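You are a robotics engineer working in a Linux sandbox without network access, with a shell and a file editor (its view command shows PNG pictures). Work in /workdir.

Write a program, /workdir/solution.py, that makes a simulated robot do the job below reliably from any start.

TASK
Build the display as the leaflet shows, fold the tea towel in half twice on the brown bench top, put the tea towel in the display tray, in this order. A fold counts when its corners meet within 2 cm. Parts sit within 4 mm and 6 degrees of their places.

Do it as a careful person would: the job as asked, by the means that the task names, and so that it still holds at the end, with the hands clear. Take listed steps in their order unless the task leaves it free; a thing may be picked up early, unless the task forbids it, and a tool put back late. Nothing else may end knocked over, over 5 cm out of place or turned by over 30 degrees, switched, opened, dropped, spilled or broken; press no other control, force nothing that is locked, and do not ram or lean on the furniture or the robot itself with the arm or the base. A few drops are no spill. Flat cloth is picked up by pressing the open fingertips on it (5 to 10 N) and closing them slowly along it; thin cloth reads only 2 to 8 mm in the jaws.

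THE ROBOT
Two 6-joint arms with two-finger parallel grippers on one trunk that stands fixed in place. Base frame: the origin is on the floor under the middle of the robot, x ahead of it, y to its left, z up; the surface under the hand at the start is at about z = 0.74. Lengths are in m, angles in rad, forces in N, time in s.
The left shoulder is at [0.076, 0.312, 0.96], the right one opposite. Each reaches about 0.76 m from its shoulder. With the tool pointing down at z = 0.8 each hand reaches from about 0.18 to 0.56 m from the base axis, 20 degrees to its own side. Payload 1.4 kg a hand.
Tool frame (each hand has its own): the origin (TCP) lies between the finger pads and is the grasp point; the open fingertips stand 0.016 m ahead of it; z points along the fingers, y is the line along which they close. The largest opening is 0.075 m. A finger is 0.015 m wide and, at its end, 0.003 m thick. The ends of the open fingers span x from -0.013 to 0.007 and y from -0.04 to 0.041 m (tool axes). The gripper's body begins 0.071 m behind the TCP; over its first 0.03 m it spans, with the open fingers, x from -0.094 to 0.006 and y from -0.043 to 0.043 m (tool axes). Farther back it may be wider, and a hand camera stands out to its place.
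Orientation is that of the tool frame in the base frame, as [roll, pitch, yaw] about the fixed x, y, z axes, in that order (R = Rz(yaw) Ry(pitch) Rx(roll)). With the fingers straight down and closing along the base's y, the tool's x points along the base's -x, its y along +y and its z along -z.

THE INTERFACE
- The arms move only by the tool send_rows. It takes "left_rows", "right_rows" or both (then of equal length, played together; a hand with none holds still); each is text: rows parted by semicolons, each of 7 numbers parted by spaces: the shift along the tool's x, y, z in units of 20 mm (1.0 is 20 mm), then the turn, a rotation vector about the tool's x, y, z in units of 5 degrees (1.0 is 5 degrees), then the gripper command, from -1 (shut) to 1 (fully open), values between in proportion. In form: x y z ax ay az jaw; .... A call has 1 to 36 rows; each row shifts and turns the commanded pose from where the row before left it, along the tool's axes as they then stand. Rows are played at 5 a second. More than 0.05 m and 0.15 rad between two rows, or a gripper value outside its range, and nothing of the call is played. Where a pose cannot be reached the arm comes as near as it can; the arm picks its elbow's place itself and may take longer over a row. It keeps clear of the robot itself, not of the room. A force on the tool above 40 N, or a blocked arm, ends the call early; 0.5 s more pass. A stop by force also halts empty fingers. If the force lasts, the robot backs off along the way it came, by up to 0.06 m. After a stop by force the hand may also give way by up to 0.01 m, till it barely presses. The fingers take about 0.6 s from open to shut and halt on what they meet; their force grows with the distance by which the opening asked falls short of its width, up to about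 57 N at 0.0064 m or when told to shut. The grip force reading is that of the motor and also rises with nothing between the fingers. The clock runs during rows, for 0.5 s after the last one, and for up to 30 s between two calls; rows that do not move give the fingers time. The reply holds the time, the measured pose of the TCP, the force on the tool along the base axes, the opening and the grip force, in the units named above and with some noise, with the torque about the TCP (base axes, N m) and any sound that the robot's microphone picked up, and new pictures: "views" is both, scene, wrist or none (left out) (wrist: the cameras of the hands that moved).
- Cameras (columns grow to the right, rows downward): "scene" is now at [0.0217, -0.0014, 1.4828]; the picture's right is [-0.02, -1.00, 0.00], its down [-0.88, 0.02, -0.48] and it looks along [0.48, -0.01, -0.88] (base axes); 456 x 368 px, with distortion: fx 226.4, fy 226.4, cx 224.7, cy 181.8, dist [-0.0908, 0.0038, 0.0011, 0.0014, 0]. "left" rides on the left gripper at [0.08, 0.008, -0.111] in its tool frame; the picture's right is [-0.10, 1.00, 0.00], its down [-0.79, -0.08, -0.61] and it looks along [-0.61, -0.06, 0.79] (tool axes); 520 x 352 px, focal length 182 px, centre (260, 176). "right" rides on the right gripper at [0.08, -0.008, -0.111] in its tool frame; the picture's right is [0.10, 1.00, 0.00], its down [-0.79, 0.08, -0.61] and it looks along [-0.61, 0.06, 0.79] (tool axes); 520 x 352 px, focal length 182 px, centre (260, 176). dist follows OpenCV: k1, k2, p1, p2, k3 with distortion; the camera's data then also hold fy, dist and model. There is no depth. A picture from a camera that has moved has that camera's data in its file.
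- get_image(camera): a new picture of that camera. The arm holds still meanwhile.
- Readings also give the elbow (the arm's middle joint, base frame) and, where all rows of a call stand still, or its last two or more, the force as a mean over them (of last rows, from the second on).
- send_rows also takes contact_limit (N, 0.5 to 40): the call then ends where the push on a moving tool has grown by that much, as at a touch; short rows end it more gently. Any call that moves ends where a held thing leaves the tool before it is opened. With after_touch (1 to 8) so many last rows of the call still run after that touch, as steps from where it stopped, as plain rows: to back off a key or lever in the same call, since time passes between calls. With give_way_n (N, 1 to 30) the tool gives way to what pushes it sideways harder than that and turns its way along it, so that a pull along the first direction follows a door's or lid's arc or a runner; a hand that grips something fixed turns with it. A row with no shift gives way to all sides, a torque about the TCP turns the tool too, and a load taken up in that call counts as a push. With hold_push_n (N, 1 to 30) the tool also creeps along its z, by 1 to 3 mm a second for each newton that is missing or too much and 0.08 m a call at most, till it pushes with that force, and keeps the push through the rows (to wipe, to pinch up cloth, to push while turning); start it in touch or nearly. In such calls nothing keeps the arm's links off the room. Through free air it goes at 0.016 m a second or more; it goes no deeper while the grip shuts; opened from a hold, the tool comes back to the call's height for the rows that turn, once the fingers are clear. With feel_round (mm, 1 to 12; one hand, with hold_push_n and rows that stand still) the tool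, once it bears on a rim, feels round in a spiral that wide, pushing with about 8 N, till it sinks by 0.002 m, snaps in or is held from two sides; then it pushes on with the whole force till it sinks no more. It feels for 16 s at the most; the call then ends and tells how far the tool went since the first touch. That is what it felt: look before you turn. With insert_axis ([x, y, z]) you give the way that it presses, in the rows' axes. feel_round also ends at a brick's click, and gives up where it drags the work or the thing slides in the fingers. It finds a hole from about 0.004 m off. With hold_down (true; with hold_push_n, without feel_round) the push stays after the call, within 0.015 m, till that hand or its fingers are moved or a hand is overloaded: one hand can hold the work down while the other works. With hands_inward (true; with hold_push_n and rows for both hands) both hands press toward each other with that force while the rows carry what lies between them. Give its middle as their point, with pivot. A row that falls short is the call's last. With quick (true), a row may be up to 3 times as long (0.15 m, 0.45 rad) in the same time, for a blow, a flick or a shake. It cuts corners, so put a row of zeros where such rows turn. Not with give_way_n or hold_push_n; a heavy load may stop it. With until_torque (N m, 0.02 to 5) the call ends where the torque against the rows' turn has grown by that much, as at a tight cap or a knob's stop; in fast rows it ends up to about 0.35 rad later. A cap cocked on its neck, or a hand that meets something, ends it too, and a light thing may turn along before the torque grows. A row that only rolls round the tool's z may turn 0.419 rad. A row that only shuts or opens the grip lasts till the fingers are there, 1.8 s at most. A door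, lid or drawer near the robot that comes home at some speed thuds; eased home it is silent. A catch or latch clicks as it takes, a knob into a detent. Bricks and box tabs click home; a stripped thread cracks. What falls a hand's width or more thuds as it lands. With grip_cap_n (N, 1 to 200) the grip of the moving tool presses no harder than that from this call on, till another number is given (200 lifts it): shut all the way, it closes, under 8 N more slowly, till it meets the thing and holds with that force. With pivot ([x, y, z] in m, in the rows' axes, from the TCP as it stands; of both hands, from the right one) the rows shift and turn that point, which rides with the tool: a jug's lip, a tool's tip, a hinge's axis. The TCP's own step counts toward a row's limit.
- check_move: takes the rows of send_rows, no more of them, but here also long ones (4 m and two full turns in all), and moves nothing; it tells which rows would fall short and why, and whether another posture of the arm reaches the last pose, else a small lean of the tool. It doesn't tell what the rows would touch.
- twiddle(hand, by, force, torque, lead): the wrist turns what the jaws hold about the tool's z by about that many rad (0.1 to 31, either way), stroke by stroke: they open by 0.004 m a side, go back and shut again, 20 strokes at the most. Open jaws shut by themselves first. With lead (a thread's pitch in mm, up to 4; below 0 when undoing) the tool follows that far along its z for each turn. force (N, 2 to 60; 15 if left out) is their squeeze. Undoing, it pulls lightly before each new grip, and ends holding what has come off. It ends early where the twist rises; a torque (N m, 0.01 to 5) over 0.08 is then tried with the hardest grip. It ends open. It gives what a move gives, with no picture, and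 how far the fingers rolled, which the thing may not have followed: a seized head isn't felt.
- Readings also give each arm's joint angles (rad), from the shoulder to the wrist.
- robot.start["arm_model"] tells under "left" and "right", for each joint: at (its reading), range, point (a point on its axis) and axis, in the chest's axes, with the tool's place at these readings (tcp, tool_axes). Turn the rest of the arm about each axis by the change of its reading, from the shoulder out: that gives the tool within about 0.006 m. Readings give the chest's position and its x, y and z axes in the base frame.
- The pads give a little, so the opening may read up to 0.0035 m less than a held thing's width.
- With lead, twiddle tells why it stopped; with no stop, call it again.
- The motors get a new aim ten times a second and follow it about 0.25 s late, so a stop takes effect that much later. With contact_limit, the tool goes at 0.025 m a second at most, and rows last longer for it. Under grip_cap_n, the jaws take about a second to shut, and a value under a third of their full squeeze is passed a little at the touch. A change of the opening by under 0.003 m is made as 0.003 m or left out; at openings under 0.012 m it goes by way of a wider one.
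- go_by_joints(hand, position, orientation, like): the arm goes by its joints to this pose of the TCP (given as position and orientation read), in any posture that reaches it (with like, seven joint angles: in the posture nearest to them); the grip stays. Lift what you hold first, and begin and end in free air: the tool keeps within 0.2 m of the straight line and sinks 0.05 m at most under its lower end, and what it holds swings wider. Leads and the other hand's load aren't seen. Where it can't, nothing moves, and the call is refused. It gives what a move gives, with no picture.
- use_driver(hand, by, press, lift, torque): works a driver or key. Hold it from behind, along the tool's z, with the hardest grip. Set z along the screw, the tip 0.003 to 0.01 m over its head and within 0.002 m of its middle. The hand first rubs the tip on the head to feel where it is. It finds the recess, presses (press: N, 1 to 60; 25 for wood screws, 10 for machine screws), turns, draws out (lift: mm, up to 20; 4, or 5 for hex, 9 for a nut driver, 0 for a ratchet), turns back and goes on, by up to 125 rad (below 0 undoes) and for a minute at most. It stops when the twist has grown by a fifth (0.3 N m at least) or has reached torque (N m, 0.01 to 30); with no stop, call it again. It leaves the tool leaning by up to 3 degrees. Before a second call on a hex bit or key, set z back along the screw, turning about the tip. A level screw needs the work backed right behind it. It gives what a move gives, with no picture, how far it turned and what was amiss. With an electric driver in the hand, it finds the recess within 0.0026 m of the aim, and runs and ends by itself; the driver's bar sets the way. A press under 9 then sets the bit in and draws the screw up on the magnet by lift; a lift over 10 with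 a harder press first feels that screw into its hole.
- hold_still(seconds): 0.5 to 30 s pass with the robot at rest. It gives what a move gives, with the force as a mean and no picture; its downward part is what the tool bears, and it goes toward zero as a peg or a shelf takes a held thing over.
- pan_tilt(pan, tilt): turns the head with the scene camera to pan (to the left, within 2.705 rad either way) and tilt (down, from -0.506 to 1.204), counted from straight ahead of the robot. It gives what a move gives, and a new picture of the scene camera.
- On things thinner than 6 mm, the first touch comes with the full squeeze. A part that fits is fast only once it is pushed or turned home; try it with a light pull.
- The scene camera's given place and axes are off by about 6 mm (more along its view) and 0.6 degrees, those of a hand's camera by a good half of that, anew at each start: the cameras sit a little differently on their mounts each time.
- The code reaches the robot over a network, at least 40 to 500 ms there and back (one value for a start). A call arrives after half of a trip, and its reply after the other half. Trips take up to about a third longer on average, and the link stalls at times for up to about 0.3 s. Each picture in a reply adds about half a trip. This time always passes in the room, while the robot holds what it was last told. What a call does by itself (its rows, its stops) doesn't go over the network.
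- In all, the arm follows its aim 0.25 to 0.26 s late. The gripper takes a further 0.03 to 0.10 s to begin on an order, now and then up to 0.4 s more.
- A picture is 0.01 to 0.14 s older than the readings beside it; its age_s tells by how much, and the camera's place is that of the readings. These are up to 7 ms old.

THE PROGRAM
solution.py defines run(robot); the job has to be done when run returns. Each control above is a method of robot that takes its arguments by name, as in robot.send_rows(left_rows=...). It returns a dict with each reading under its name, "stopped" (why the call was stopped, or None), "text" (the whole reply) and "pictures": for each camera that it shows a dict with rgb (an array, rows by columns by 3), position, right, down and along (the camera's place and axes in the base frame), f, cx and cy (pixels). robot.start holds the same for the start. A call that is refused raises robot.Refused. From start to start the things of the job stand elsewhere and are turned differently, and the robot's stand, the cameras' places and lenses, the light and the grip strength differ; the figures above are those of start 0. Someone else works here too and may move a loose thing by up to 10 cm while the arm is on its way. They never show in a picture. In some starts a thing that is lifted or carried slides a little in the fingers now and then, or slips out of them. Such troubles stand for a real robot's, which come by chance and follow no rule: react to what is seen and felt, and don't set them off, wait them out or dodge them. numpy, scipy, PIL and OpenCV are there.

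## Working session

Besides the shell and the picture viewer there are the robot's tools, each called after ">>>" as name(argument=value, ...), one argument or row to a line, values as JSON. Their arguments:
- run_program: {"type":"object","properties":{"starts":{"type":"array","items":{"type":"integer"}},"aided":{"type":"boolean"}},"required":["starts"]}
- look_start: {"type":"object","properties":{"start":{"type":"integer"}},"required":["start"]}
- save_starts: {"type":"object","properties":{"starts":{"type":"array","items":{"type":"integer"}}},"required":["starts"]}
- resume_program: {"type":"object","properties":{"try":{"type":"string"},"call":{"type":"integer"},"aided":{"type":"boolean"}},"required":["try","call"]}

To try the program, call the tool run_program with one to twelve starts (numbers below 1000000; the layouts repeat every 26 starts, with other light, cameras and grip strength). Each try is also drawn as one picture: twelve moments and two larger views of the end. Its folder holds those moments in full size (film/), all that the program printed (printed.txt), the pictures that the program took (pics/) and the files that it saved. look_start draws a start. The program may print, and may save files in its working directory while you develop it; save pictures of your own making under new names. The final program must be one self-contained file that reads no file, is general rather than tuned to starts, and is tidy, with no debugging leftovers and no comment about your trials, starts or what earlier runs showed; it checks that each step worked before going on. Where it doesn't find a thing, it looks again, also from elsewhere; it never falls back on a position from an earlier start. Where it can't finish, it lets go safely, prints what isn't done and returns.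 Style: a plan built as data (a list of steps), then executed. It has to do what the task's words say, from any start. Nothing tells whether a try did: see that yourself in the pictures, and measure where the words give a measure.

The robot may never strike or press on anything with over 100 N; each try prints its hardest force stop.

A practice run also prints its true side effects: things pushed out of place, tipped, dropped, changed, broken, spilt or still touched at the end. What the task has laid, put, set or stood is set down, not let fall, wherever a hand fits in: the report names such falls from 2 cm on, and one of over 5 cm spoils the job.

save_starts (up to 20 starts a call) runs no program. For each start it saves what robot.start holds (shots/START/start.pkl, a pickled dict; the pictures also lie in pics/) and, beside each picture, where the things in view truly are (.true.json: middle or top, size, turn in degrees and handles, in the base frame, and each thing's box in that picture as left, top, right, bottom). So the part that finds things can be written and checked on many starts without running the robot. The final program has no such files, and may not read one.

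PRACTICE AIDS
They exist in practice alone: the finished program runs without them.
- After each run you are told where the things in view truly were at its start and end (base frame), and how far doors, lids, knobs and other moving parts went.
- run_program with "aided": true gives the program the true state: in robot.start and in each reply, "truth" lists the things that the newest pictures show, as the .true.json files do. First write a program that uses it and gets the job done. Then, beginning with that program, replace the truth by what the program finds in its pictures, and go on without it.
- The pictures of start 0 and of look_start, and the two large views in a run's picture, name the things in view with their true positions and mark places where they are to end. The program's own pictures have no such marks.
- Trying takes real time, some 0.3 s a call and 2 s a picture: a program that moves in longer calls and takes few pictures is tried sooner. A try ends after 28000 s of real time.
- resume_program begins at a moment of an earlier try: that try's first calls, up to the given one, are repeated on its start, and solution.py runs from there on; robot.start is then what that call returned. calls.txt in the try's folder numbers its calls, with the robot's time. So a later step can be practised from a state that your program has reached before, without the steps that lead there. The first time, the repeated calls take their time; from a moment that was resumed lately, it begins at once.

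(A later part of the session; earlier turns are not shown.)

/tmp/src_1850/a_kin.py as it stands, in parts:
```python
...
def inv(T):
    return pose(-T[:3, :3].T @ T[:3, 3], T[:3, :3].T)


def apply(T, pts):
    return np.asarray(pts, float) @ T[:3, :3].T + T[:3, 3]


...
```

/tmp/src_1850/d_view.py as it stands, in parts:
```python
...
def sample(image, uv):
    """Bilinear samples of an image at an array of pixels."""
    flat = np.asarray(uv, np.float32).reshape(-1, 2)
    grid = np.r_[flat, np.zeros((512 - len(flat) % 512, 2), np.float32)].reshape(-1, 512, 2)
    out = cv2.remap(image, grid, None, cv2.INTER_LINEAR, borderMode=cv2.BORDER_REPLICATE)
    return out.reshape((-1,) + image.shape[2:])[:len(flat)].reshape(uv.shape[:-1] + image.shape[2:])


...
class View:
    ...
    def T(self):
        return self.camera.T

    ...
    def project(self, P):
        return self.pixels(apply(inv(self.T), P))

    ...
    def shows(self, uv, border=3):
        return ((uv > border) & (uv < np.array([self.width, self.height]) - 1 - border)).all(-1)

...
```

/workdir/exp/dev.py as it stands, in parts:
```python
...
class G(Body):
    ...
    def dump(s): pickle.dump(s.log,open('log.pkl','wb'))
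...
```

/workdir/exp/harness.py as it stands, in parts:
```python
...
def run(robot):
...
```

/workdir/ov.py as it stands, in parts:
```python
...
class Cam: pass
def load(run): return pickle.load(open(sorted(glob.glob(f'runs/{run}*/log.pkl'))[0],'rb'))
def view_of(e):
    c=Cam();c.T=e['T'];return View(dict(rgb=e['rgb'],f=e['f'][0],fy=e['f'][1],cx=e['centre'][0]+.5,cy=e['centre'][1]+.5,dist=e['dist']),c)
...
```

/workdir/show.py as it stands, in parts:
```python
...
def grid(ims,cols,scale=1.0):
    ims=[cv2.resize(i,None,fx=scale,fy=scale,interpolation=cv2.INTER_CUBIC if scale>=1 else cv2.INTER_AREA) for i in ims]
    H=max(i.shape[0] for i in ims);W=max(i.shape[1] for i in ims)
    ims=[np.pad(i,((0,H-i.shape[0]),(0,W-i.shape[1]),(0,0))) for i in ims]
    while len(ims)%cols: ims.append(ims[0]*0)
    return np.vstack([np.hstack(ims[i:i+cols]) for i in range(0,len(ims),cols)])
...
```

```bash
cd /workdir; for s in 260 265 287 300 296 263; do echo "== $s"; cat runs/052_start$s/printed.txt | sed 's/s[-0-9,]*\/[-0-9,]* //g' | cut -c1-330 | head -14; done
```

```text
== 260
4:26 5:48 6:112 7:168 8:219 Trouble when trying to fit the sign: the left arm was stopped: stopped in row 8 (left hand): the held thing left the tool; the commanded pose is now the measured one
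   294 False 1,3,-1.4 -1,-4,-0.4 5,-6,0.5 -2,-10,1.4 2,-15,-0.2
   313 False 2,-15,-0.2 -0,4,-1.3 1,-4,-0.5 5,-7,-0.5 -7,-8,2.2 -1,-14,-0.2
   333 False -1,-14,-0.2 -1,8,-2.8 -3,0,-2.5 6,2,-1.1 -5,-2,-0.3 0,-4,-0.2 -0,-3,-1.2
   353 False -0,-3,-1.2 2,8,-3.5 4,-1,-3.3 9,-2,-1.5 1,-4,-0.9 4,-6,-1.0 4,-2,-1.7
   373 False 4,-2,-1.7 2,4,-1.7 1,-2,-1.2 4,-3,-0.9 -3,-6,0.2 1,-9,0.3 1,-9,0.0
   392 False 1,-9,0.0 -1,4,-1.5 -0,-3,-1.0 5,-6,-0.8 -5,-6,1.2 -0,-12,0.1
   412 False -0,-12,0.1 -2,8,-3.2 -2,0,-2.9 6,1,-0.8 -4,-3,-0.2 -1,-6,-0.5 -1,-3,-1.3
   434 False -1,-3,-1.3 0,9,-2.8 3,-0,-2.8 7,0,-1.5 -5,-2,-0.3 1,-4,-0.1 1,-3,-1.1
   453 False 1,-3,-1.1 -1,4,-1.4 -2,-3,-0.6 -0,-5,-0.6 -4,-6,-0.2 -0,-5,0.4 1,-4,0.2
   471 False 1,-4,0.2 1,4,-1.5 2,-3,-1.1 7,-5,-1.0 -1,-6,0.3 1,-9,0.6 0,-8,-0.2
   491 False 0,-8,-0.2 -1,8,-3.5 -2,1,-3.2 3,1,-2.4 -5,-1,-2.1 -2,-1,-0.4 -1,-1,-1.2
   513 False -1,-1,-1.2 -0,9,-1.9 3,0,-2.7 8,-1,-1.1 -2,-4,-0.4 1,-5,-0.2 1,-5,-0.9
Trouble when trying to fit the sign: the sign does not get to its place
== 265
4:26 5:45    101 False -5,-4,-1.8 4,3,-2.4 12,5,-3.7 14,6,-3.8 11,8,-4.8 10,8,-8.5
6:131 7:187 8:241 Trouble when trying to fit the sign: the sign has slipped in the fingers
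 [291 right lead 3]9:319  [363 row 3 (right hand): 40 N ] [364 row 3 (right hand): 40 N ]Trouble when trying to fit the hoop: row 1 steps farther than a row can; nothing moved
 [370 row 1 (right hand): 40 N ] [374 left lead 4]Trouble when trying to fit the hoop: the hoop is not to be found
Trouble when trying to fit the hoop: the hoop is not to be found
Trouble when trying to fit the hoop: the hoop is not to be found
Trouble when trying to fit the hoop: the right hand missed the hoop
calls 474 sim 976s real 992s
== 287
4:26 5:46 6:131 7:211 8:267 9:337    385 False -1,-3,-1.6 1,12,-3.3 1,16,-3.8 2,16,-2.7
  D p 60,150,47 /0 | p -59,150,47 /0 | s 0,151,107 0/0 | l 9,181,9 2/0 | h 0,151,158 2/0
10:412  T1,0,0  D p 60,149,47 /0 | p -59,150,47 /0 | s 0,150,107 0/0 | l 9,181,9 2/0 | h 0,150,158 -1/0
11:429 12:447 13:460 Trouble when trying to smooth the towel: the towel is not where it was
Trouble when trying to smooth the towel: the towel is not where it was
Trouble when trying to smooth the towel: the towel is not where it was
Trouble when trying to smooth the towel: the towel is not where it was
Trouble when trying to smooth the towel: the towel is not where it was
calls 508 sim 1031s real 1163s
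== 300
4:26 5:44 Trouble when trying to fit the label: the left hand missed the label
Trouble when trying to fit the label: the left hand missed the label
Trouble when trying to fit the label: the left hand missed the label
Trouble when trying to fit the label: the left hand missed the label
Trouble when trying to fit the label: the left hand missed the label
calls 131 sim 242s real 262s
== 296
4:26 Trouble when trying to set the tray up for building: the tray does not get to its place
Trouble when trying to set the tray up for building: the tray does not get to its place
Trouble when trying to set the tray up for building: the tray does not get to its place
5:265 6:335 7:390 8:452 9:521   D p 61,149,47 /0 | p -59,149,47 /0 | s 1,150,107 0/0 | l 1,150,23 0/0 | h 1,151,158 0/0
10:581  T0,-1,0  D p 61,149,47 /0 | p -59,149,47 /0 | s 1,150,107 0/0 | l 1,150,23 0/0 | h 1,150,158 0/0
11:599 12:618 13:632 14:646  a -13 -3 w 2.3 6.5 L0.3 s125  690 F1 W6 -1,-1 -4,-1 t18 0.54
15:690 16:704  a 5 -0 m0 w 6.8 2.1 L0.8 s125  751 F2 W31 -18,22 6,27 -22,0 2,5 t36 0.27 0231
17:751 18:765 19:779 20:793 21:839  a -5 1 w 2.1 2.9 L-0.2 s0  874 S W192 18,46 -155,51 191,-16 17,-11 t49 0.27
  in tray [1. 9.]
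calls 875 sim 1816s real 1995s
== 263
4:26 5:46 6:109 7:164 8:217 Trouble when trying to fit the sign: the sign has slipped in the fingers
   287 False -0,5,-2.7 -2,-6,-2.6 8,-7,0.7 -2,-10,0.7 2,-11,-2.0 4,-9,-3.0
9:314  [348 left lead 3]  D p 59,150,47 /0 | p -61,150,47 /0 | s -2,149,107 0/0 | l -0,150,23 0/0 | h -1,148,158 0/0
10:368  T0,-1,0  D p 59,150,47 /0 | p -61,150,47 /0 | s -1,149,107 0/0 | l -0,150,23 0/0 | h -1,149,158 0/0
11:386 12:404 13:418 14:432  a -13 -5 w 2.2 2.2 L0.3 s65  476 F1 W6 4,-2 4,-1 t17 0.53
15:476  [477 left lead 3]16:492  a 4 3 m-1 w 2.0 5.3 L0.3 s125  537 F2 W22 -17,-9 -4,-3 -12,-11 1,-5 t27 0.27 0321
17:537 18:551 19:565 Trouble when trying to push the folded towel back: no way to make room for the tray
Trouble when trying to push the folded towel back: no way to make room for the tray
Trouble when trying to push the folded towel back: no way to make room for the tray
Trouble when trying to push the folded towel back: no way to make room for the tray
Trouble when trying to push the folded towel back: no way to make room for the tray
calls 593 sim 1257s real 1358s
```

```bash
cd /workdir; python3 ov.py 052_start260 219-294 | cut -c1-220; sed -n '/^2[2-4][0-9] /p' runs/052_start260/texts.txt | cut -c1-200 | grep -v get_image | head -30
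```

```text
219 s tray True q0.57 s1.26 n129|q0.56 s1.22 n128 u0 [-2 -1  0] yaw -0 tilt 0/0; second post True q0.87 s1.30 n54|q0.89 s1.30 n54 u0 [-2 -1  0] yaw 87 tilt 0/0
220 s sign True q1.00 s1.20 n151|q1.00 s1.20 n151 u0 [-5  2  0] yaw 0 tilt 0/0
224 l sign True q0.78 s1.12 n145|q0.79 s1.12 n146 u2 [-5  2  0] yaw 0 tilt 0/0
226 l sign True q0.84 s1.12 n147|q0.82 s1.12 n145 u2 [-5  2  0] yaw 0 tilt 0/0
236 l sign True q0.93 s1.26 n86|q0.74 s1.20 n98 u0 [-4  1  1] yaw 0 tilt 2/1
241 s leaflet True q1.00 s1.43 n70|q1.00 s1.43 n70 u0 ; tray True q0.59 s1.32 n253|q0.60 s1.30 n253 u0 [-2 -1  0] yaw -0 tilt 0/0; post block True q0.75 s1.17 n123|q0.76 s1.18 n123 u2 [-3  2  0] yaw -1 tilt 0/0; label Tr
243 l 
245 l sign True q0.96 s1.38 n135|q0.96 s1.38 n135 u0 [-5  3 -2] yaw 0 tilt 89/90
248 l sign True q0.87 s1.05 n76|q0.87 s1.05 n76 u5 [-4  2 -1] yaw 0 tilt 89/90
250 l sign True q0.89 s1.02 n71|q0.89 s1.02 n71 u1 [-4  2 -1] yaw 0 tilt 89/90
259 l sign True q0.96 s1.33 n49|q0.96 s1.33 n49 u1 [-5  2  0] yaw 0 tilt 91/89
261 l sign True q0.92 s1.51 n49|q0.90 s1.51 n49 u0 [-2  2  1] yaw 0 tilt 47/132
264 r sign True q0.73 s1.39 n128|q0.76 s1.42 n127 u5 [-3  1  0] yaw 1 tilt 47/132
266 r sign True q0.75 s1.38 n108|q0.77 s1.38 n107 u12 [-3  2  1] yaw 0 tilt 47/132
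276 r sign True q0.67 s1.12 n91|q0.67 s1.12 n91 u2 [-3  1  2] yaw 0 tilt 49/132
277 s tray True q0.54 s1.31 n149|q0.54 s1.30 n146 u0 [-2 -1  0] yaw -0 tilt 0/0
280 r sign True q0.57 s0.98 n91|q0.54 s1.02 n101 u2 [-1  0 -1] yaw -0 tilt 20/159
281 r tray True q0.56 s0.90 n98|q0.57 s0.90 n96 u2 [-1 -1  0] yaw -0 tilt 0/0; label True q0.81 s1.25 n57|q0.82 s1.25 n57 u1 [-2  0  1] yaw 0 tilt 1/0; second post True q0.69 s1.04 n29|q0.70 s1.01 n31 u0 [-2 -1  0] yaw 8
283 l tray True q0.71 s0.93 n70|q0.70 s0.93 n69 u1 [-1 -1  0] yaw -0 tilt 0/0; label True q0.96 s1.50 n50|q0.96 s1.51 n50 u2 [-2  0  1] yaw 1 tilt 1/0; first post True q0.85 s1.20 n49|q0.83 s1.20 n49 u1 [-1 -1  1] yaw 89
285 l tray True q0.82 s1.17 n161|q0.83 s1.16 n172 u1 [-1 -1  0] yaw -0 tilt 0/0; label True q0.94 s1.42 n51|q0.96 s1.43 n51 u1 [-2  0  1] yaw 1 tilt 1/0; first post True q0.93 s1.05 n54|q0.93 s1.05 n54 u1 [-1 -1  1] yaw 
286 r tray True q0.52 s0.95 n97|q0.56 s0.94 n97 u2 [-1 -1  0] yaw -0 tilt 0/0; label True q0.77 s1.20 n49|q0.70 s1.18 n48 u0 [-2  0  1] yaw 1 tilt 1/0; second post True q0.69 s1.10 n27|q0.69 s1.06 n31 u0 [-2 -1  0] yaw 8
221 send_rows time_s: 453.7 | left_contact_force: [0.2, 2.0, 0.9] | left_mean force: [-1.01, 1.03, 0.48] | left_gripper_width: 0.046 | right_contact_force: [0.2, 1.0, -1.9] | right_mean force: [-0.08,
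222 send_rows time_s: 461.7 | left_contact_force: [4.8, 0.1, -1.1] | left_gripper_width: 0.046 | right_contact_force: [-0.9, 0.6, -1.6] | right_gripper_width: 0.0228 | left joints allow a turn about t
223 send_rows time_s: 467.2 | left_contact_force: [2.5, 2.0, -0.5] | left_gripper_width: 0.046 | right_contact_force: [0.6, 0.5, -1.4] | right_gripper_width: 0.0228 | left joints allow a turn about th
225 send_rows time_s: 469.4 | left_contact_force: [-0.7, 0.0, 1.8] | left_gripper_width: 0.046 | right_contact_force: [0.1, 0.5, -2.1] | right_gripper_width: 0.0228 | left joints allow a turn about th
227 send_rows time_s: 471.2 | left_contact_force: [3.0, 2.3, -1.3] | left_gripper_width: 0.046 | right_contact_force: [-0.1, 0.7, -1.4] | right_gripper_width: 0.0228 | left joints allow a turn about t
228 send_rows time_s: 472.3 | left_contact_force: [-2.4, -2.8, 0.2] | left_gripper_width: 0.046 | right_contact_force: [0.1, 0.4, -2.3] | right_gripper_width: 0.0228 | left joints allow a turn about t
229 send_rows time_s: 473.4 | left_contact_force: [0.3, -0.4, 0.5] | left_gripper_width: 0.046 | right_contact_force: [0.5, 0.7, -1.1] | right_gripper_width: 0.0228 | left joints allow a turn about th
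230 send_rows time_s: 474.5 | left_contact_force: [-1.3, -1.7, -2.1] | left_gripper_width: 0.046 | right_contact_force: [-1.0, 1.1, -1.7] | right_gripper_width: 0.0228 | left joints allow a turn about
231 send_rows time_s: 476.4 | left_contact_force: [-0.5, 0.1, 2.0] | left_gripper_width: 0.046 | right_contact_force: [0.2, 0.0, -1.4] | right_gripper_width: 0.0228 | left joints allow a turn about th
232 send_rows time_s: 477.6 | left_contact_force: [-0.3, -1.2, -1.7] | left_gripper_width: 0.046 | right_contact_force: [0.4, 0.8, -0.9] | right_gripper_width: 0.0228 | left joints allow a turn about 
233 send_rows time_s: 478.8 | left_contact_force: [2.2, 3.0, -1.0] | left_gripper_width: 0.046 | right_contact_force: [0.7, 0.7, -1.7] | right_gripper_width: 0.0228 | left joints allow a turn about th
234 send_rows time_s: 481.1 | left_contact_force: [2.4, 2.1, -0.7] | left_mean force: [2.22, 2.17, -0.14] | left_gripper_width: 0.0199 | right_contact_force: [-0.2, -0.1, -0.3] | right_mean force: [0.
235 send_rows time_s: 483.4 | left_contact_force: [-0.2, -0.6, -3.6] | left_gripper_width: 0.0199 | right_contact_force: [-0.6, 0.6, -1.2] | right_gripper_width: 0.0228 | left joints allow a turn abou
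237 send_rows time_s: 492.3 | left_contact_force: [-0.4, -0.5, -3.3] | left_gripper_width: 0.0199 | right_contact_force: [1.8, -1.7, 2.0] | right_gripper_width: 0.0228 | right joints allow a turn abou
238 send_rows time_s: 495.1 | left_contact_force: [-0.7, -1.5, 0.1] | left_gripper_width: 0.0 | right_contact_force: [-0.2, -0.4, 0.8] | right_gripper_width: 0.0228 | left joints allow a turn about th
239 send_rows time_s: 501.2 | left_contact_force: [2.2, 2.0, 1.8] | left_gripper_width: 0.0 | right_contact_force: [0.2, 0.2, -0.2] | right_gripper_width: 0.0228 | left joints allow a turn about the t
240 send_rows time_s: 502.7 | left_contact_force: [2.5, 1.4, 1.3] | left_mean force: [2.56, 1.42, 1.92] | left_gripper_width: 0.0 | right_contact_force: [0.6, 0.6, 0.2] | right_mean force: [0.78, 0.21
242 send_rows time_s: 507.9 | left_contact_force: [-3.8, -0.3, -0.6] | left_gripper_width: 0.0 | right_contact_force: [0.0, 0.4, 0.9] | right_gripper_width: 0.0228 | left joints allow a turn about the
244 send_rows time_s: 513.2 | left_contact_force: [-0.1, -0.5, 1.9] | left_gripper_width: 0.0 | right_contact_force: [0.5, -0.1, 0.0] | right_gripper_width: 0.0228 | left joints allow a turn about the
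246 send_rows time_s: 516.6 | left_contact_force: [0.2, -1.7, 1.1] | left_mean force: [-0.14, -0.58, 1.24] | left_gripper_width: 0.0744 | right_contact_force: [-0.4, -0.7, 0.3] | right_mean force: [0.
247 send_rows time_s: 519.3 | left_contact_force: [-2.3, -2.9, 1.0] | left_gripper_width: 0.0744 | right_contact_force: [-1.1, 0.5, -0.4] | right_gripper_width: 0.0228 | left joints allow a turn about
249 send_rows time_s: 521.4 | left_contact_force: [1.3, -0.5, 0.8] | left_gripper_width: 0.0744 | right_contact_force: [0.1, 0.3, 0.1] | right_gripper_width: 0.0228 | left joints allow a turn about th
```

```bash
cd /workdir; RAW=1 python3 ov.py 052_start260 4 0.62 219-288; python3 -c "
import cv2;print(cv2.imread('/workdir/v/a.png').shape)"
```

```text
(1368, 1288, 3)
```

View /workdir/v/a.png

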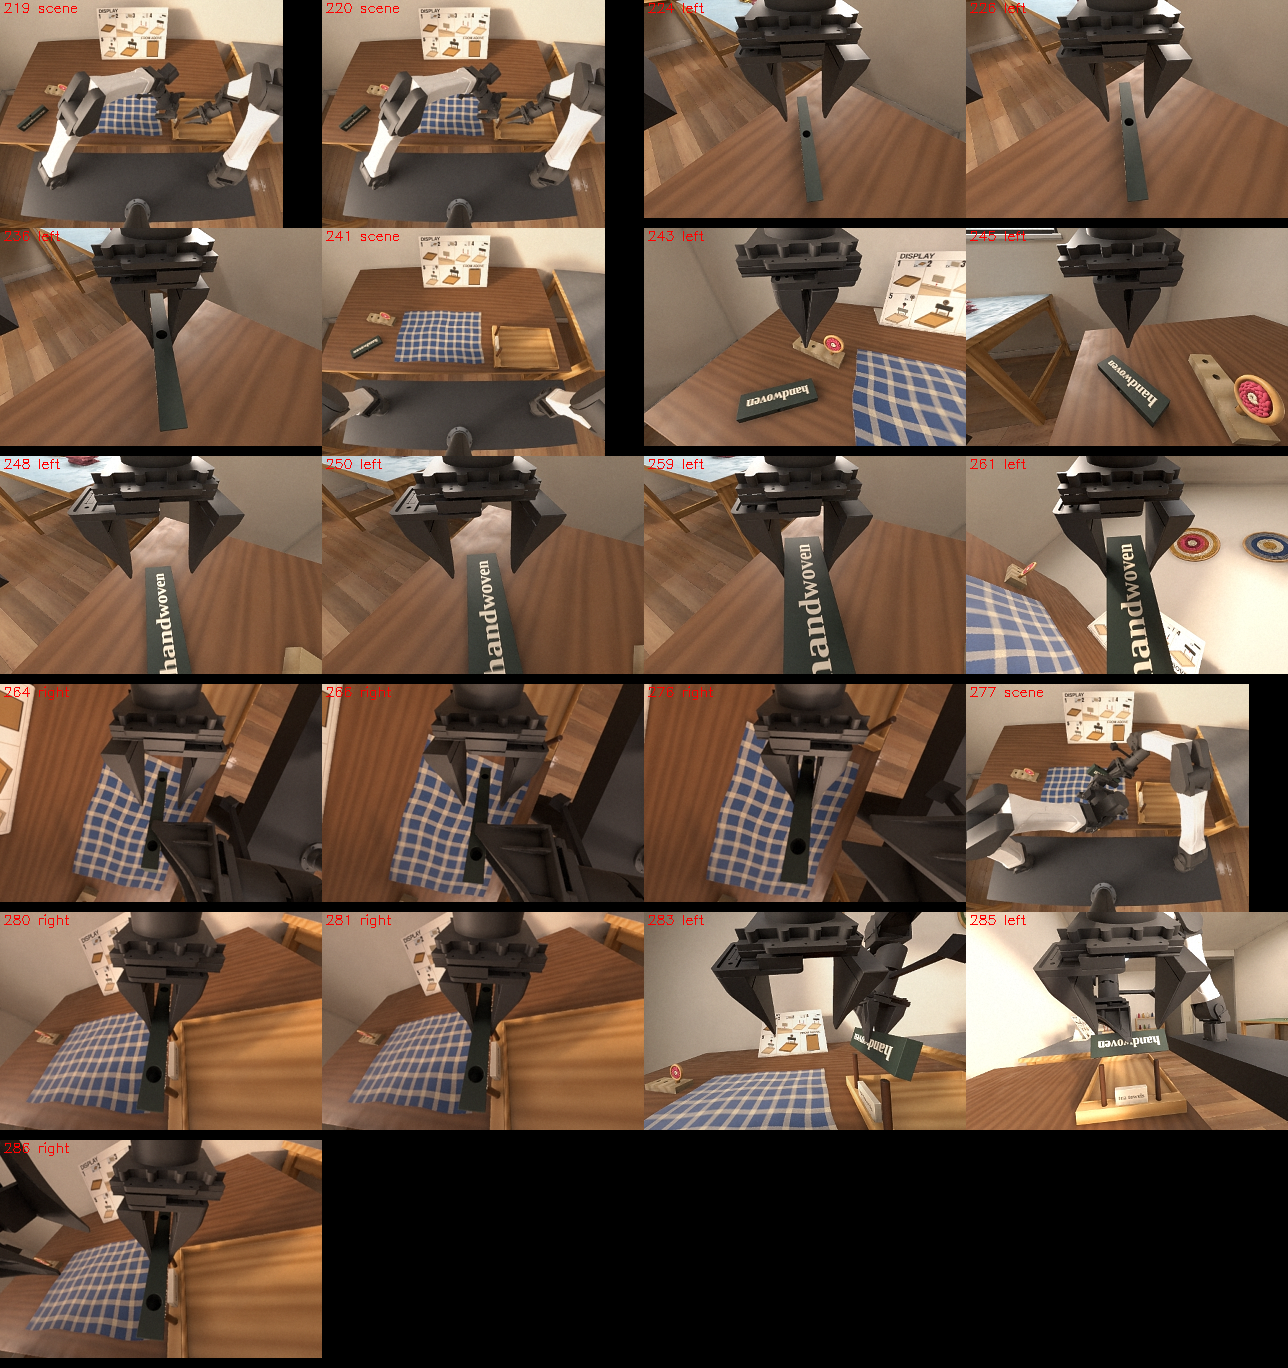

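```bash
cd /workdir; cat src/d_view.py; cat > t101.py <<'E'
from ov import *
# rectified faces of label / sign from hand pictures
out={};
for d in sorted(glob.glob('runs/052_start*')):
    L=pickle.load(open(d+'/log.pkl','rb'))
    for e in L:
        if e['cam']=='scene': continue
        for name,(w,t,h) in (('label',(.07,.012,.046)),('sign',(.17,.02,.05))):
            if not any(isinstance(x,str) and x.startswith(name+' True') for x in e['notes']) or name not in e['things']: continue
            v=view_of(e);T=e['things'][name];eye=apply(inv(T),v.T[:3,3]);s=-np.sign(eye[1])
            dist=np.linalg.norm(eye-(0,0,h/2));c=abs(eye[1])/dist
            if c<0.45: continue
            X,Z=np.meshgrid(np.linspace(-w/2,w/2,int(w*2000)),np.linspace(h,0,int(h*2000)))
            P=apply(T,np.stack([X*s,0*X-s*t/2,Z],-1));uv=v.project(P)
            if not v.shows(uv).all(): continue
            out.setdefault(name,[]).append((dist/c,d[-3:],e['n'],sample(v.rgb,uv)[...,::-1].astype(np.uint8)))
ims=[]
for name,cols,cnt in (('label',9,27),('sign',4,16)):
    a=sorted(out[name],key=lambda x:x[0]);print(name,len(a));sel=[a[int(k)] for k in np.linspace(0,len(a)*0.7,cnt)]
    t=[]
    for q,s,n,im in sel:
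        im=np.ascontiguousarray(im);cv2.putText(im,'%s %d %.2f'%(s,n,q),(2,10),0,0.35,(0,0,255),1);t.append(im)
    t[-1]=np.median([x[3] for x in a[:len(a)//3]],0).astype(np.uint8)
    g=grid(t,cols,1);ims.append(np.pad(g,((0,0),(0,1370-g.shape[1]),(0,0))))
cv2.imwrite('v/a.png',np.vstack(ims));pickle.dump(out,open('/tmp/faces.pkl','wb'))
E
python3 t101.py
```

```text
# Colours against the bench's own, as means and widths of blueness, pinkness and log brightness.
COLOURS = {
    "bench": ((0.02, 0.0, 0.03), (0.09, 0.04, 0.22)),
    "pine": ((-0.04, -0.17, 0.42), (0.10, 0.06, 0.22)),
    "khaki": ((0.27, -0.10, 0.35), (0.08, 0.04, 0.25)),
    "cream": ((0.50, -0.03, 0.65), (0.11, 0.05, 0.28)),
    "green": ((0.60, -0.16, -0.28), (0.12, 0.06, 0.35)),
    "dark wood": ((-0.13, 0.0, -0.67), (0.13, 0.07, 0.2)),
    "pink": ((0.05, 0.85, -0.15), (0.2, 0.3, 0.35)),
    "blue": ((0.95, 0.10, 0.35), (0.22, 0.08, 0.3)),
    "grey": ((0.52, 0.02, -0.6), (0.12, 0.05, 0.35)),
}


def sample(image, uv):
    """Bilinear samples of an image at an array of pixels."""
    flat = np.asarray(uv, np.float32).reshape(-1, 2)
    grid = np.r_[flat, np.zeros((512 - len(flat) % 512, 2), np.float32)].reshape(-1, 512, 2)
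    out = cv2.remap(image, grid, None, cv2.INTER_LINEAR, borderMode=cv2.BORDER_REPLICATE)
    return out.reshape((-1,) + image.shape[2:])[:len(flat)].reshape(uv.shape[:-1] + image.shape[2:])


def stated_pose(picture):
    axes = np.array([picture["right"], picture["down"], picture["along"]], float).T
    return pose(picture["position"], Rotation.from_matrix(axes).as_matrix())


class View:
    """A picture with the lens that took it and the frame of its camera."""

    def __init__(self, picture, camera):
        self.rgb = np.asarray(picture["rgb"], np.float32)
        self.height, self.width = self.rgb.shape[:2]
        self.camera = camera
        self.f = np.array([picture["f"], picture.get("fy", picture["f"])], float)
        self.centre = np.array([picture["cx"], picture["cy"]], float) - 0.5
        self.dist = np.asarray(picture.get("dist", np.zeros(5)), float)
        self.slopes, self.tints, self.shades = {}, {}, None

    @property
    def T(self):
        return self.camera.T

    def pixels(self, P):
        """Pixels of points given in the camera's frame."""
        xy = np.where(P[..., 2:] > 0.01, P[..., :2] / np.maximum(P[..., 2:], 0.01), 9.0)
        if self.dist.any():
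            k1, k2, p1, p2, k3 = self.dist
            x, y = xy[..., 0], xy[..., 1]
            r2 = np.minimum(x * x + y * y, 3.0)
            k = 1 + r2 * (k1 + r2 * (k2 + r2 * k3))
            xy = np.stack([x * k + 2 * p1 * x * y + p2 * (r2 + 2 * x * x),
                           y * k + p1 * (r2 + 2 * y * y) + 2 * p2 * x * y], -1)
        return xy * self.f + self.centre

    def project(self, P):
        return self.pixels(apply(inv(self.T), P))

    def on_level(self, uv, z):
        """Where the rays through these pixels meet a level plane."""
        K = np.array([[self.f[0], 0, self.centre[0]], [0, self.f[1], self.centre[1]], [0, 0, 1]])
        xy = cv2.undistortPoints(np.asarray(uv, float).reshape(-1, 1, 2), K, self.dist).reshape(-1, 2)
        T = self.T
        d = np.c_[xy, np.ones(len(xy))] @ T[:3, :3].T
        return T[:3, 3] + d * ((z - T[2, 3]) / np.minimum(d[:, 2], -1e-3))[:, None]

    def shows(self, uv, border=3):
        return ((uv > border) & (uv < np.array([self.width, self.height]) - 1 - border)).all(-1)

    def across(self, P, tangents):
        """Pixels of edge points in the camera's frame, and the edges' normals in the picture."""
        uv = self.pixels(P)
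        t = self.pixels(P + tangents * 1e-3) - uv
        t /= np.linalg.norm(t, axis=-1, keepdims=True) + 1e-9
        return uv, np.stack([-t[..., 1], t[..., 0]], -1)

    def contrast(self, uv, normals, blur):
        """How fast the colour changes along and across the normals, per pixel."""
        if blur not in self.slopes:
            smooth = cv2.GaussianBlur(self.rgb, (0, 0), blur)
            self.slopes[blur] = [cv2.Sobel(smooth, cv2.CV_32F, dx, 1 - dx, ksize=1) / 2 for dx in (1, 0)]
        gx, gy = (sample(g, uv) for g in self.slopes[blur])
        nx, ny = normals[..., :1], normals[..., 1:]
        return np.linalg.norm(gx * nx + gy * ny, axis=-1), np.linalg.norm(gx * ny - gy * nx, axis=-1)

    def tones(self):
        """Blueness, pinkness and log brightness of each pixel against the bench's."""
        if self.shades is None:
            r, g, b = np.moveaxis(np.log(cv2.GaussianBlur(self.rgb, (0, 0), 0.7) + 4), -1, 0)
            tones = np.dstack([b - r, r + b - 2 * g, g])
            uv = self.project(lattice((0.2, 0.9), (-0.7, 0.7), (BENCH_Z, BENCH_Z), (70, 140, 1)))
            seen = sample(tones, uv[self.shows(uv)])
            wood = np.array([-0.73, -0.01, 4.55], np.float32)
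            for width in (0.09, 0.06):
                brown = (np.abs(seen - wood) < (0.22, width, 0.7)).all(1)
                if brown.sum() > 40:
                    wood = np.median(seen[brown], 0)
            self.shades = tones - wood
        return self.shades

    def tint(self, colour):
        """For each pixel, how likely it has this colour rather than another."""
        if not self.tints:
            odds = {name: (1 + (((self.tones() - np.float32(mean)) / np.float32(width)) ** 2).sum(-1) / 8) ** -5.5
                    for name, (mean, width) in COLOURS.items()}
            total = sum(odds.values()) + 0.004
            self.tints = {name: value / total for name, value in odds.items()}
        return self.tints[colour]
label 210
sign 152
```

View /workdir/v/a.png

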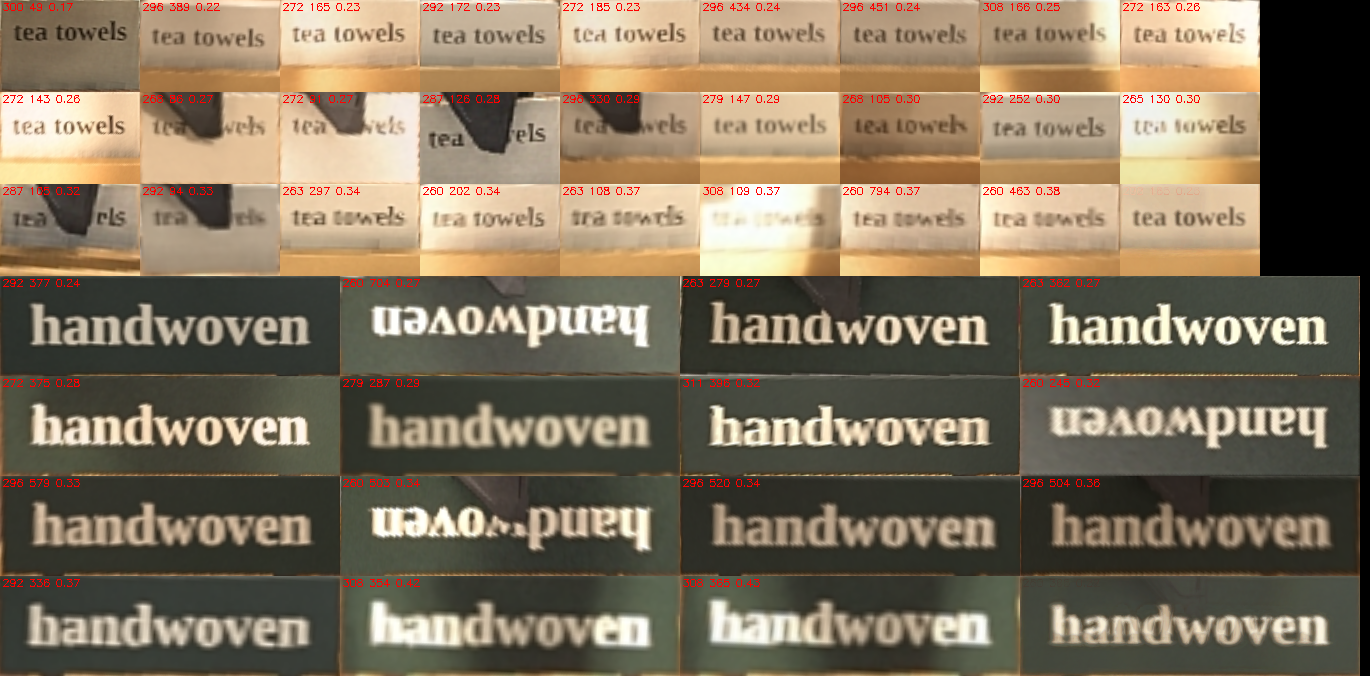

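```bash
cd /workdir; python3 ov.py 052_start287 95-135 | cut -c1-330; RAW=0 python3 - <<'E'
import subprocess,os
os.environ.pop('RAW')
subprocess.run('python3 ov.py 052_start287 4 0.62 100-131',shell=True)
E
```

```text
104 r tray True q0.74 s1.27 n126|q0.81 s1.27 n125 u10 [ 1 -1  0] yaw 1 tilt 0/0; label True q0.95 s1.41 n44|q0.95 s1.42 n44 u0 [ 1 -2  0] yaw -0 tilt 2/3
105 l tray True q0.89 s1.74 n259|q0.89 s1.74 n259 u1 [ 2 -1  0] yaw 1 tilt 0/0; label True q0.86 s1.10 n36|q0.89 s1.09 n36 u0 [ 2 -1  1] yaw -0 tilt 2/3
107 s tray True q0.68 s1.63 n184|q0.66 s1.62 n184 u0 [3 0 0] yaw 1 tilt 0/0
110 r label True q0.98 s1.44 n44|q0.98 s1.44 n44 u7 [ 2 -1  2] yaw 1 tilt 21/21
111 r tray True q0.77 s1.57 n143|q0.64 s1.55 n143 u2 [3 0 0] yaw 1 tilt 0/0
113 l tray True q0.85 s1.55 n240|q0.85 s1.55 n240 u3 [ 2 -1  0] yaw 1 tilt 0/0; label True q0.76 s1.21 n61|q0.76 s1.20 n61 u2 [2 0 0] yaw 0 tilt 21/21
115 l tray True q0.82 s1.73 n234|q0.82 s1.73 n234 u3 [3 0 0] yaw 1 tilt 0/0; label True q0.85 s1.05 n61|q0.87 s1.06 n61 u1 [2 0 0] yaw 0 tilt 21/21
116 r tray True q0.72 s1.54 n142|q0.74 s1.55 n142 u0 [3 0 0] yaw 1 tilt 0/0; label True q0.96 s1.34 n45|q0.98 s1.34 n45 u2 [ 3 -1  0] yaw 0 tilt 21/21
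125 r tray True q0.63 s0.92 n94|q0.62 s1.06 n93 u9 [14 18  0] yaw 0 tilt 0/0
126 l tray True q0.48 s1.17 n191|q0.41 s1.13 n205 u17 [ 9 22  0] yaw 0 tilt 0/0; label True q0.96 s1.20 n31|q0.90 s1.20 n30 u6 [2 2 3] yaw -2 tilt 3/3
129 r tray True q0.50 s1.04 n135|q0.39 s0.99 n111 u5 [10 29  0] yaw 1 tilt 0/0; label True q0.90 s1.55 n59|q0.93 s1.65 n57 u35 [-1  2 13] yaw -0 tilt 6/0
130 l tray True q0.50 s1.28 n204|q0.77 s1.42 n179 u9 [ 3 -3  0] yaw 0 tilt 0/0; label True q0.33 s0.66 n56|q0.33 s0.67 n56 u63 [ -4 -28  18] yaw -1 tilt 2/0
131 s tray True q0.55 s1.68 n107|q0.55 s1.67 n106 u2 [ 2 -1  0] yaw -0 tilt 0/0
132 s 
135 l post block True q0.91 s1.29 n113|q0.92 s1.27 n110 u1 [-1  4  0] yaw 0 tilt 0/0; first post True q0.89 s1.45 n56|q0.89 s1.45 n56 u0 [0 3 0] yaw -90 tilt 0/0
```

View /workdir/v/a.png

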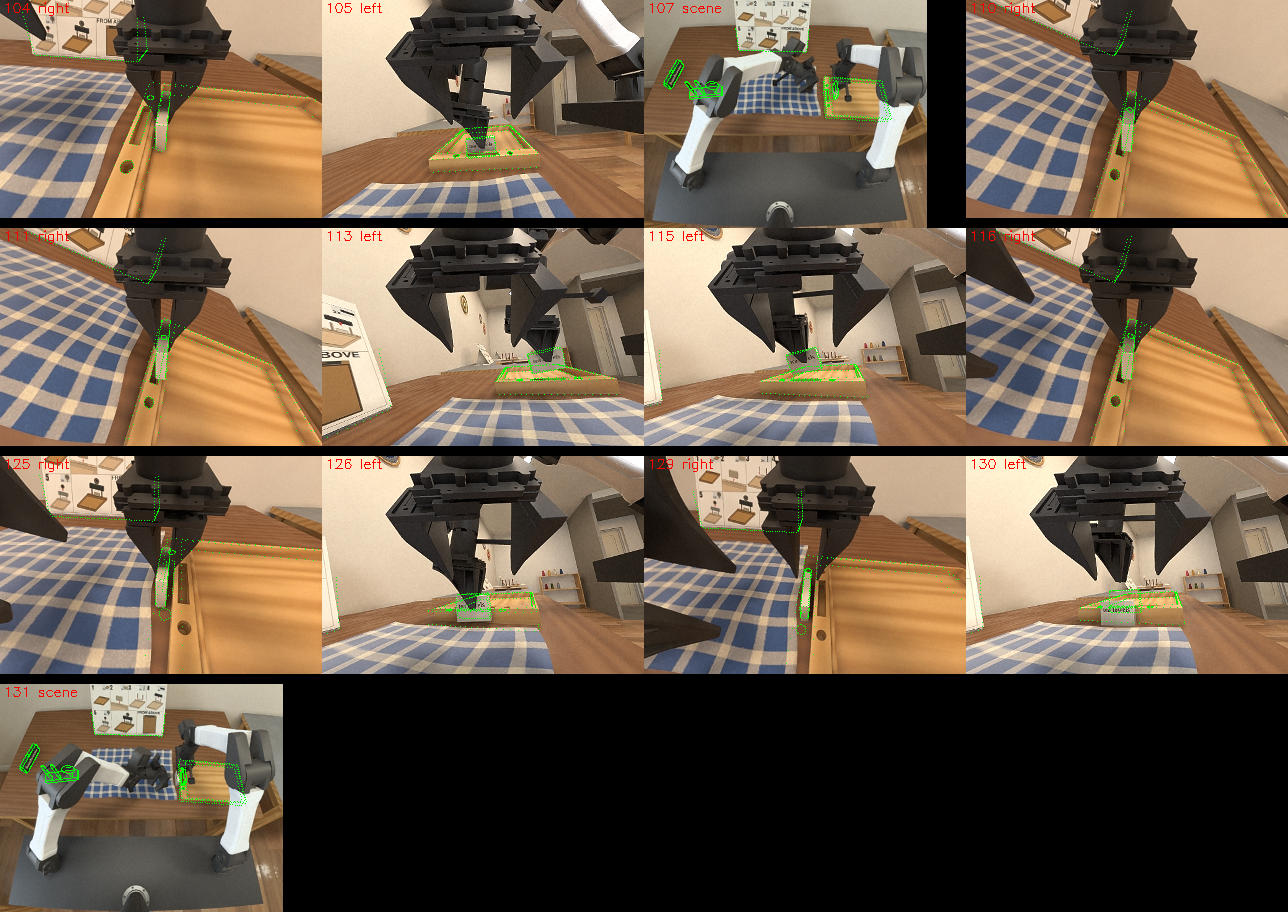

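```bash
cd /workdir; python3 ov.py 052_start265 319-376 | cut -c1-250; grep -E "^(36[0-9]|37[0-2]) send" runs/052_start265/texts.txt | sed 's/left_[a-z_ ]*: [^|]*|//g; s/joints allow[^|]*|//g' | cut -c1-300; python3 ov.py 052_start265 4 0.62 340-373; cat runs/0[2-4]*/printed.txt | grep -E "^ +[0-9]+ True" | awk '{print $NF}' | awk -F, '{printf "%d ", sqrt($1*$1+$2*$2)}' | tr ' ' '\n' | sort -n | uniq -c | tr '\n' ';'
```

```text
319 s sign True q0.76 s1.04 n133|q0.73 s1.02 n132 u23 [ 4 -6 -1] yaw 0 tilt 3/0
320 s post block False q0.03 s0.05 n86|q0.18 s0.19 n56 u23 ; hoop False q0.00 s0.04 n50|q0.00 s0.04 n50 u23 
323 l post block True q0.98 s1.46 n94|q0.98 s1.46 n94 u5 [ 0 -2 -1] yaw 0 tilt 0/0
325 l post block True q0.97 s1.48 n77|q0.99 s1.48 n76 u1 [ 0 -2 -1] yaw 0 tilt 0/0
334 l 
337 l 
339 r 
341 r 
351 r 
352 s 
355 r 
356 r tray True q0.82 s0.83 n39|q0.82 s0.75 n39 u3 [3 1 0] yaw -0 tilt 0/0; sign True q0.61 s1.17 n102|q0.69 s1.18 n94 u20 [ 3 -5 -1] yaw 0 tilt 3/0
358 l tray True q0.74 s0.87 n77|q0.76 s0.86 n78 u6 [3 1 0] yaw -0 tilt 0/0; sign True q0.80 s1.31 n149|q0.75 s1.31 n149 u3 [ 3 -1  0] yaw 0 tilt 0/0; label True q0.94 s1.11 n48|q0.94 s1.11 n48 u1 [2 1 0] yaw 1 tilt 0/0; first post True q1.00 s1.60 n2
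360 l sign True q0.93 s1.42 n120|q0.93 s1.42 n120 u8 [ 3 -1  0] yaw 0 tilt 0/0; label True q0.88 s0.78 n16|q0.88 s0.77 n16 u1 [2 0 0] yaw 1 tilt 0/0; first post True q1.00 s1.47 n24|q1.00 s1.47 n24 u0 [ 2  0 -1] yaw 87 tilt 0/0; hoop False q0.42 s1.1
361 r tray True q0.80 s0.73 n41|q0.51 s0.75 n41 u1 [3 0 0] yaw -0 tilt 0/0; sign True q0.63 s1.09 n78|q0.73 s1.14 n78 u2 [ 4 -6  0] yaw 0 tilt 3/0
362 send_rows time_s: 714.1 |   right_contact_force: [2.1, -2.1, 2.8] | right_gripper_width: 0.0 | right hand out of reach, approached as far as the arm can: row 11 (row 11: the arm would meet the robot's body; short by 0.01 m and 0.035 rad) | right  stopped in row 12 (right hand): the held thing le
363 send_rows time_s: 715.6 |   right_contact_force: [-2.0, -1.5, 4.3] | right_gripper_width: 0.0 | right hand out of reach, approached as far as the arm can: row 2 (row 2: the arm would meet the robot's body; short by 0.038 m and 0.122 rad) | right  stops so far: 1, the hardest at 40 N | stopped in
364 send_rows time_s: 717.0 |   right_contact_force: [-1.7, -2.2, 6.6] | right_gripper_width: 0.0 | right hand out of reach, approached as far as the arm can: row 2 (row 2: the arm would meet the robot's body; short by 0.038 m and 0.122 rad) | right  stops so far: 2, the hardest at 40 N | stopped in
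365 send_rows time_s: 718.1 |   right_contact_force: [-0.8, -10.2, 37.2] | right_gripper_width: 0.0 | right hand out of reach, approached as far as the arm can: row 2 (row 2: the arm would meet the robot's body; short by 0.028 m and 0.087 rad) | right  stops so far: 2, the hardest at 40 N
366 send_rows time_s: 719.1 |   right_contact_force: [-2.6, -10.2, 35.1] | right_gripper_width: 0.0 | right hand out of reach, approached as far as the arm can: row 1 (row 1: the arm would meet the robot's body; short by 0.036 m and 0.105 rad) | right  stops so far: 2, the hardest at 40 N
367 send_rows time_s: 720.0 |   right_contact_force: [-2.6, -9.2, 35.1] | right_gripper_width: 0.0 | right hand out of reach, approached as far as the arm can: row 1 (row 1: the arm would meet the robot's body; short by 0.036 m and 0.105 rad) | right  stops so far: 2, the hardest at 40 N
368 send_rows time_s: 721.0 |   right_contact_force: [-2.8, -9.5, 35.4] | right_gripper_width: 0.0 | right hand out of reach, approached as far as the arm can: row 1 (row 1: the arm would meet the robot's body; short by 0.036 m and 0.105 rad) | right  stops so far: 2, the hardest at 40 N
369 send_rows time_s: 721.9 |   right_contact_force: [-2.3, -10.2, 35.1] | right_gripper_width: 0.0 | right hand out of reach, approached as far as the arm can: row 1 (row 1: the arm would meet the robot's body; short by 0.019 m and 0.052 rad) | right  stops so far: 2, the hardest at 40 N
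370 send_rows time_s: 723.1 |    right_contact_force: [-2.7, -2.2, 9.7] | right_mean force: [-2.25, -9.87, 35.67] | right_gripper_width: 0.0029 | right  stops so far: 3, the hardest at 40 N | stopped in row 1 (right hand): the force on the tool passed its limit at 40 N (the readings are from after t
371 send_rows time_s: 725.3 |    right_contact_force: [-0.3, -1.0, 1.1] | right_mean force: [-0.06, -1.76, 3.46] | right_gripper_width: 0.0198 | right  stops so far: 3, the hardest at 40 N
372 send_rows time_s: 727.2 |   right_contact_force: [1.3, 0.7, -2.8] | right_gripper_width: 0.0198 | right  stops so far: 3, the hardest at 40 N
      1 0;      6 1;     12 2;      3 3;      4 4;      6 5;      4 6;      2 7;      4 8;      3 9;      2 11;      1 12;      1 15;      1 17;      1 26;
```

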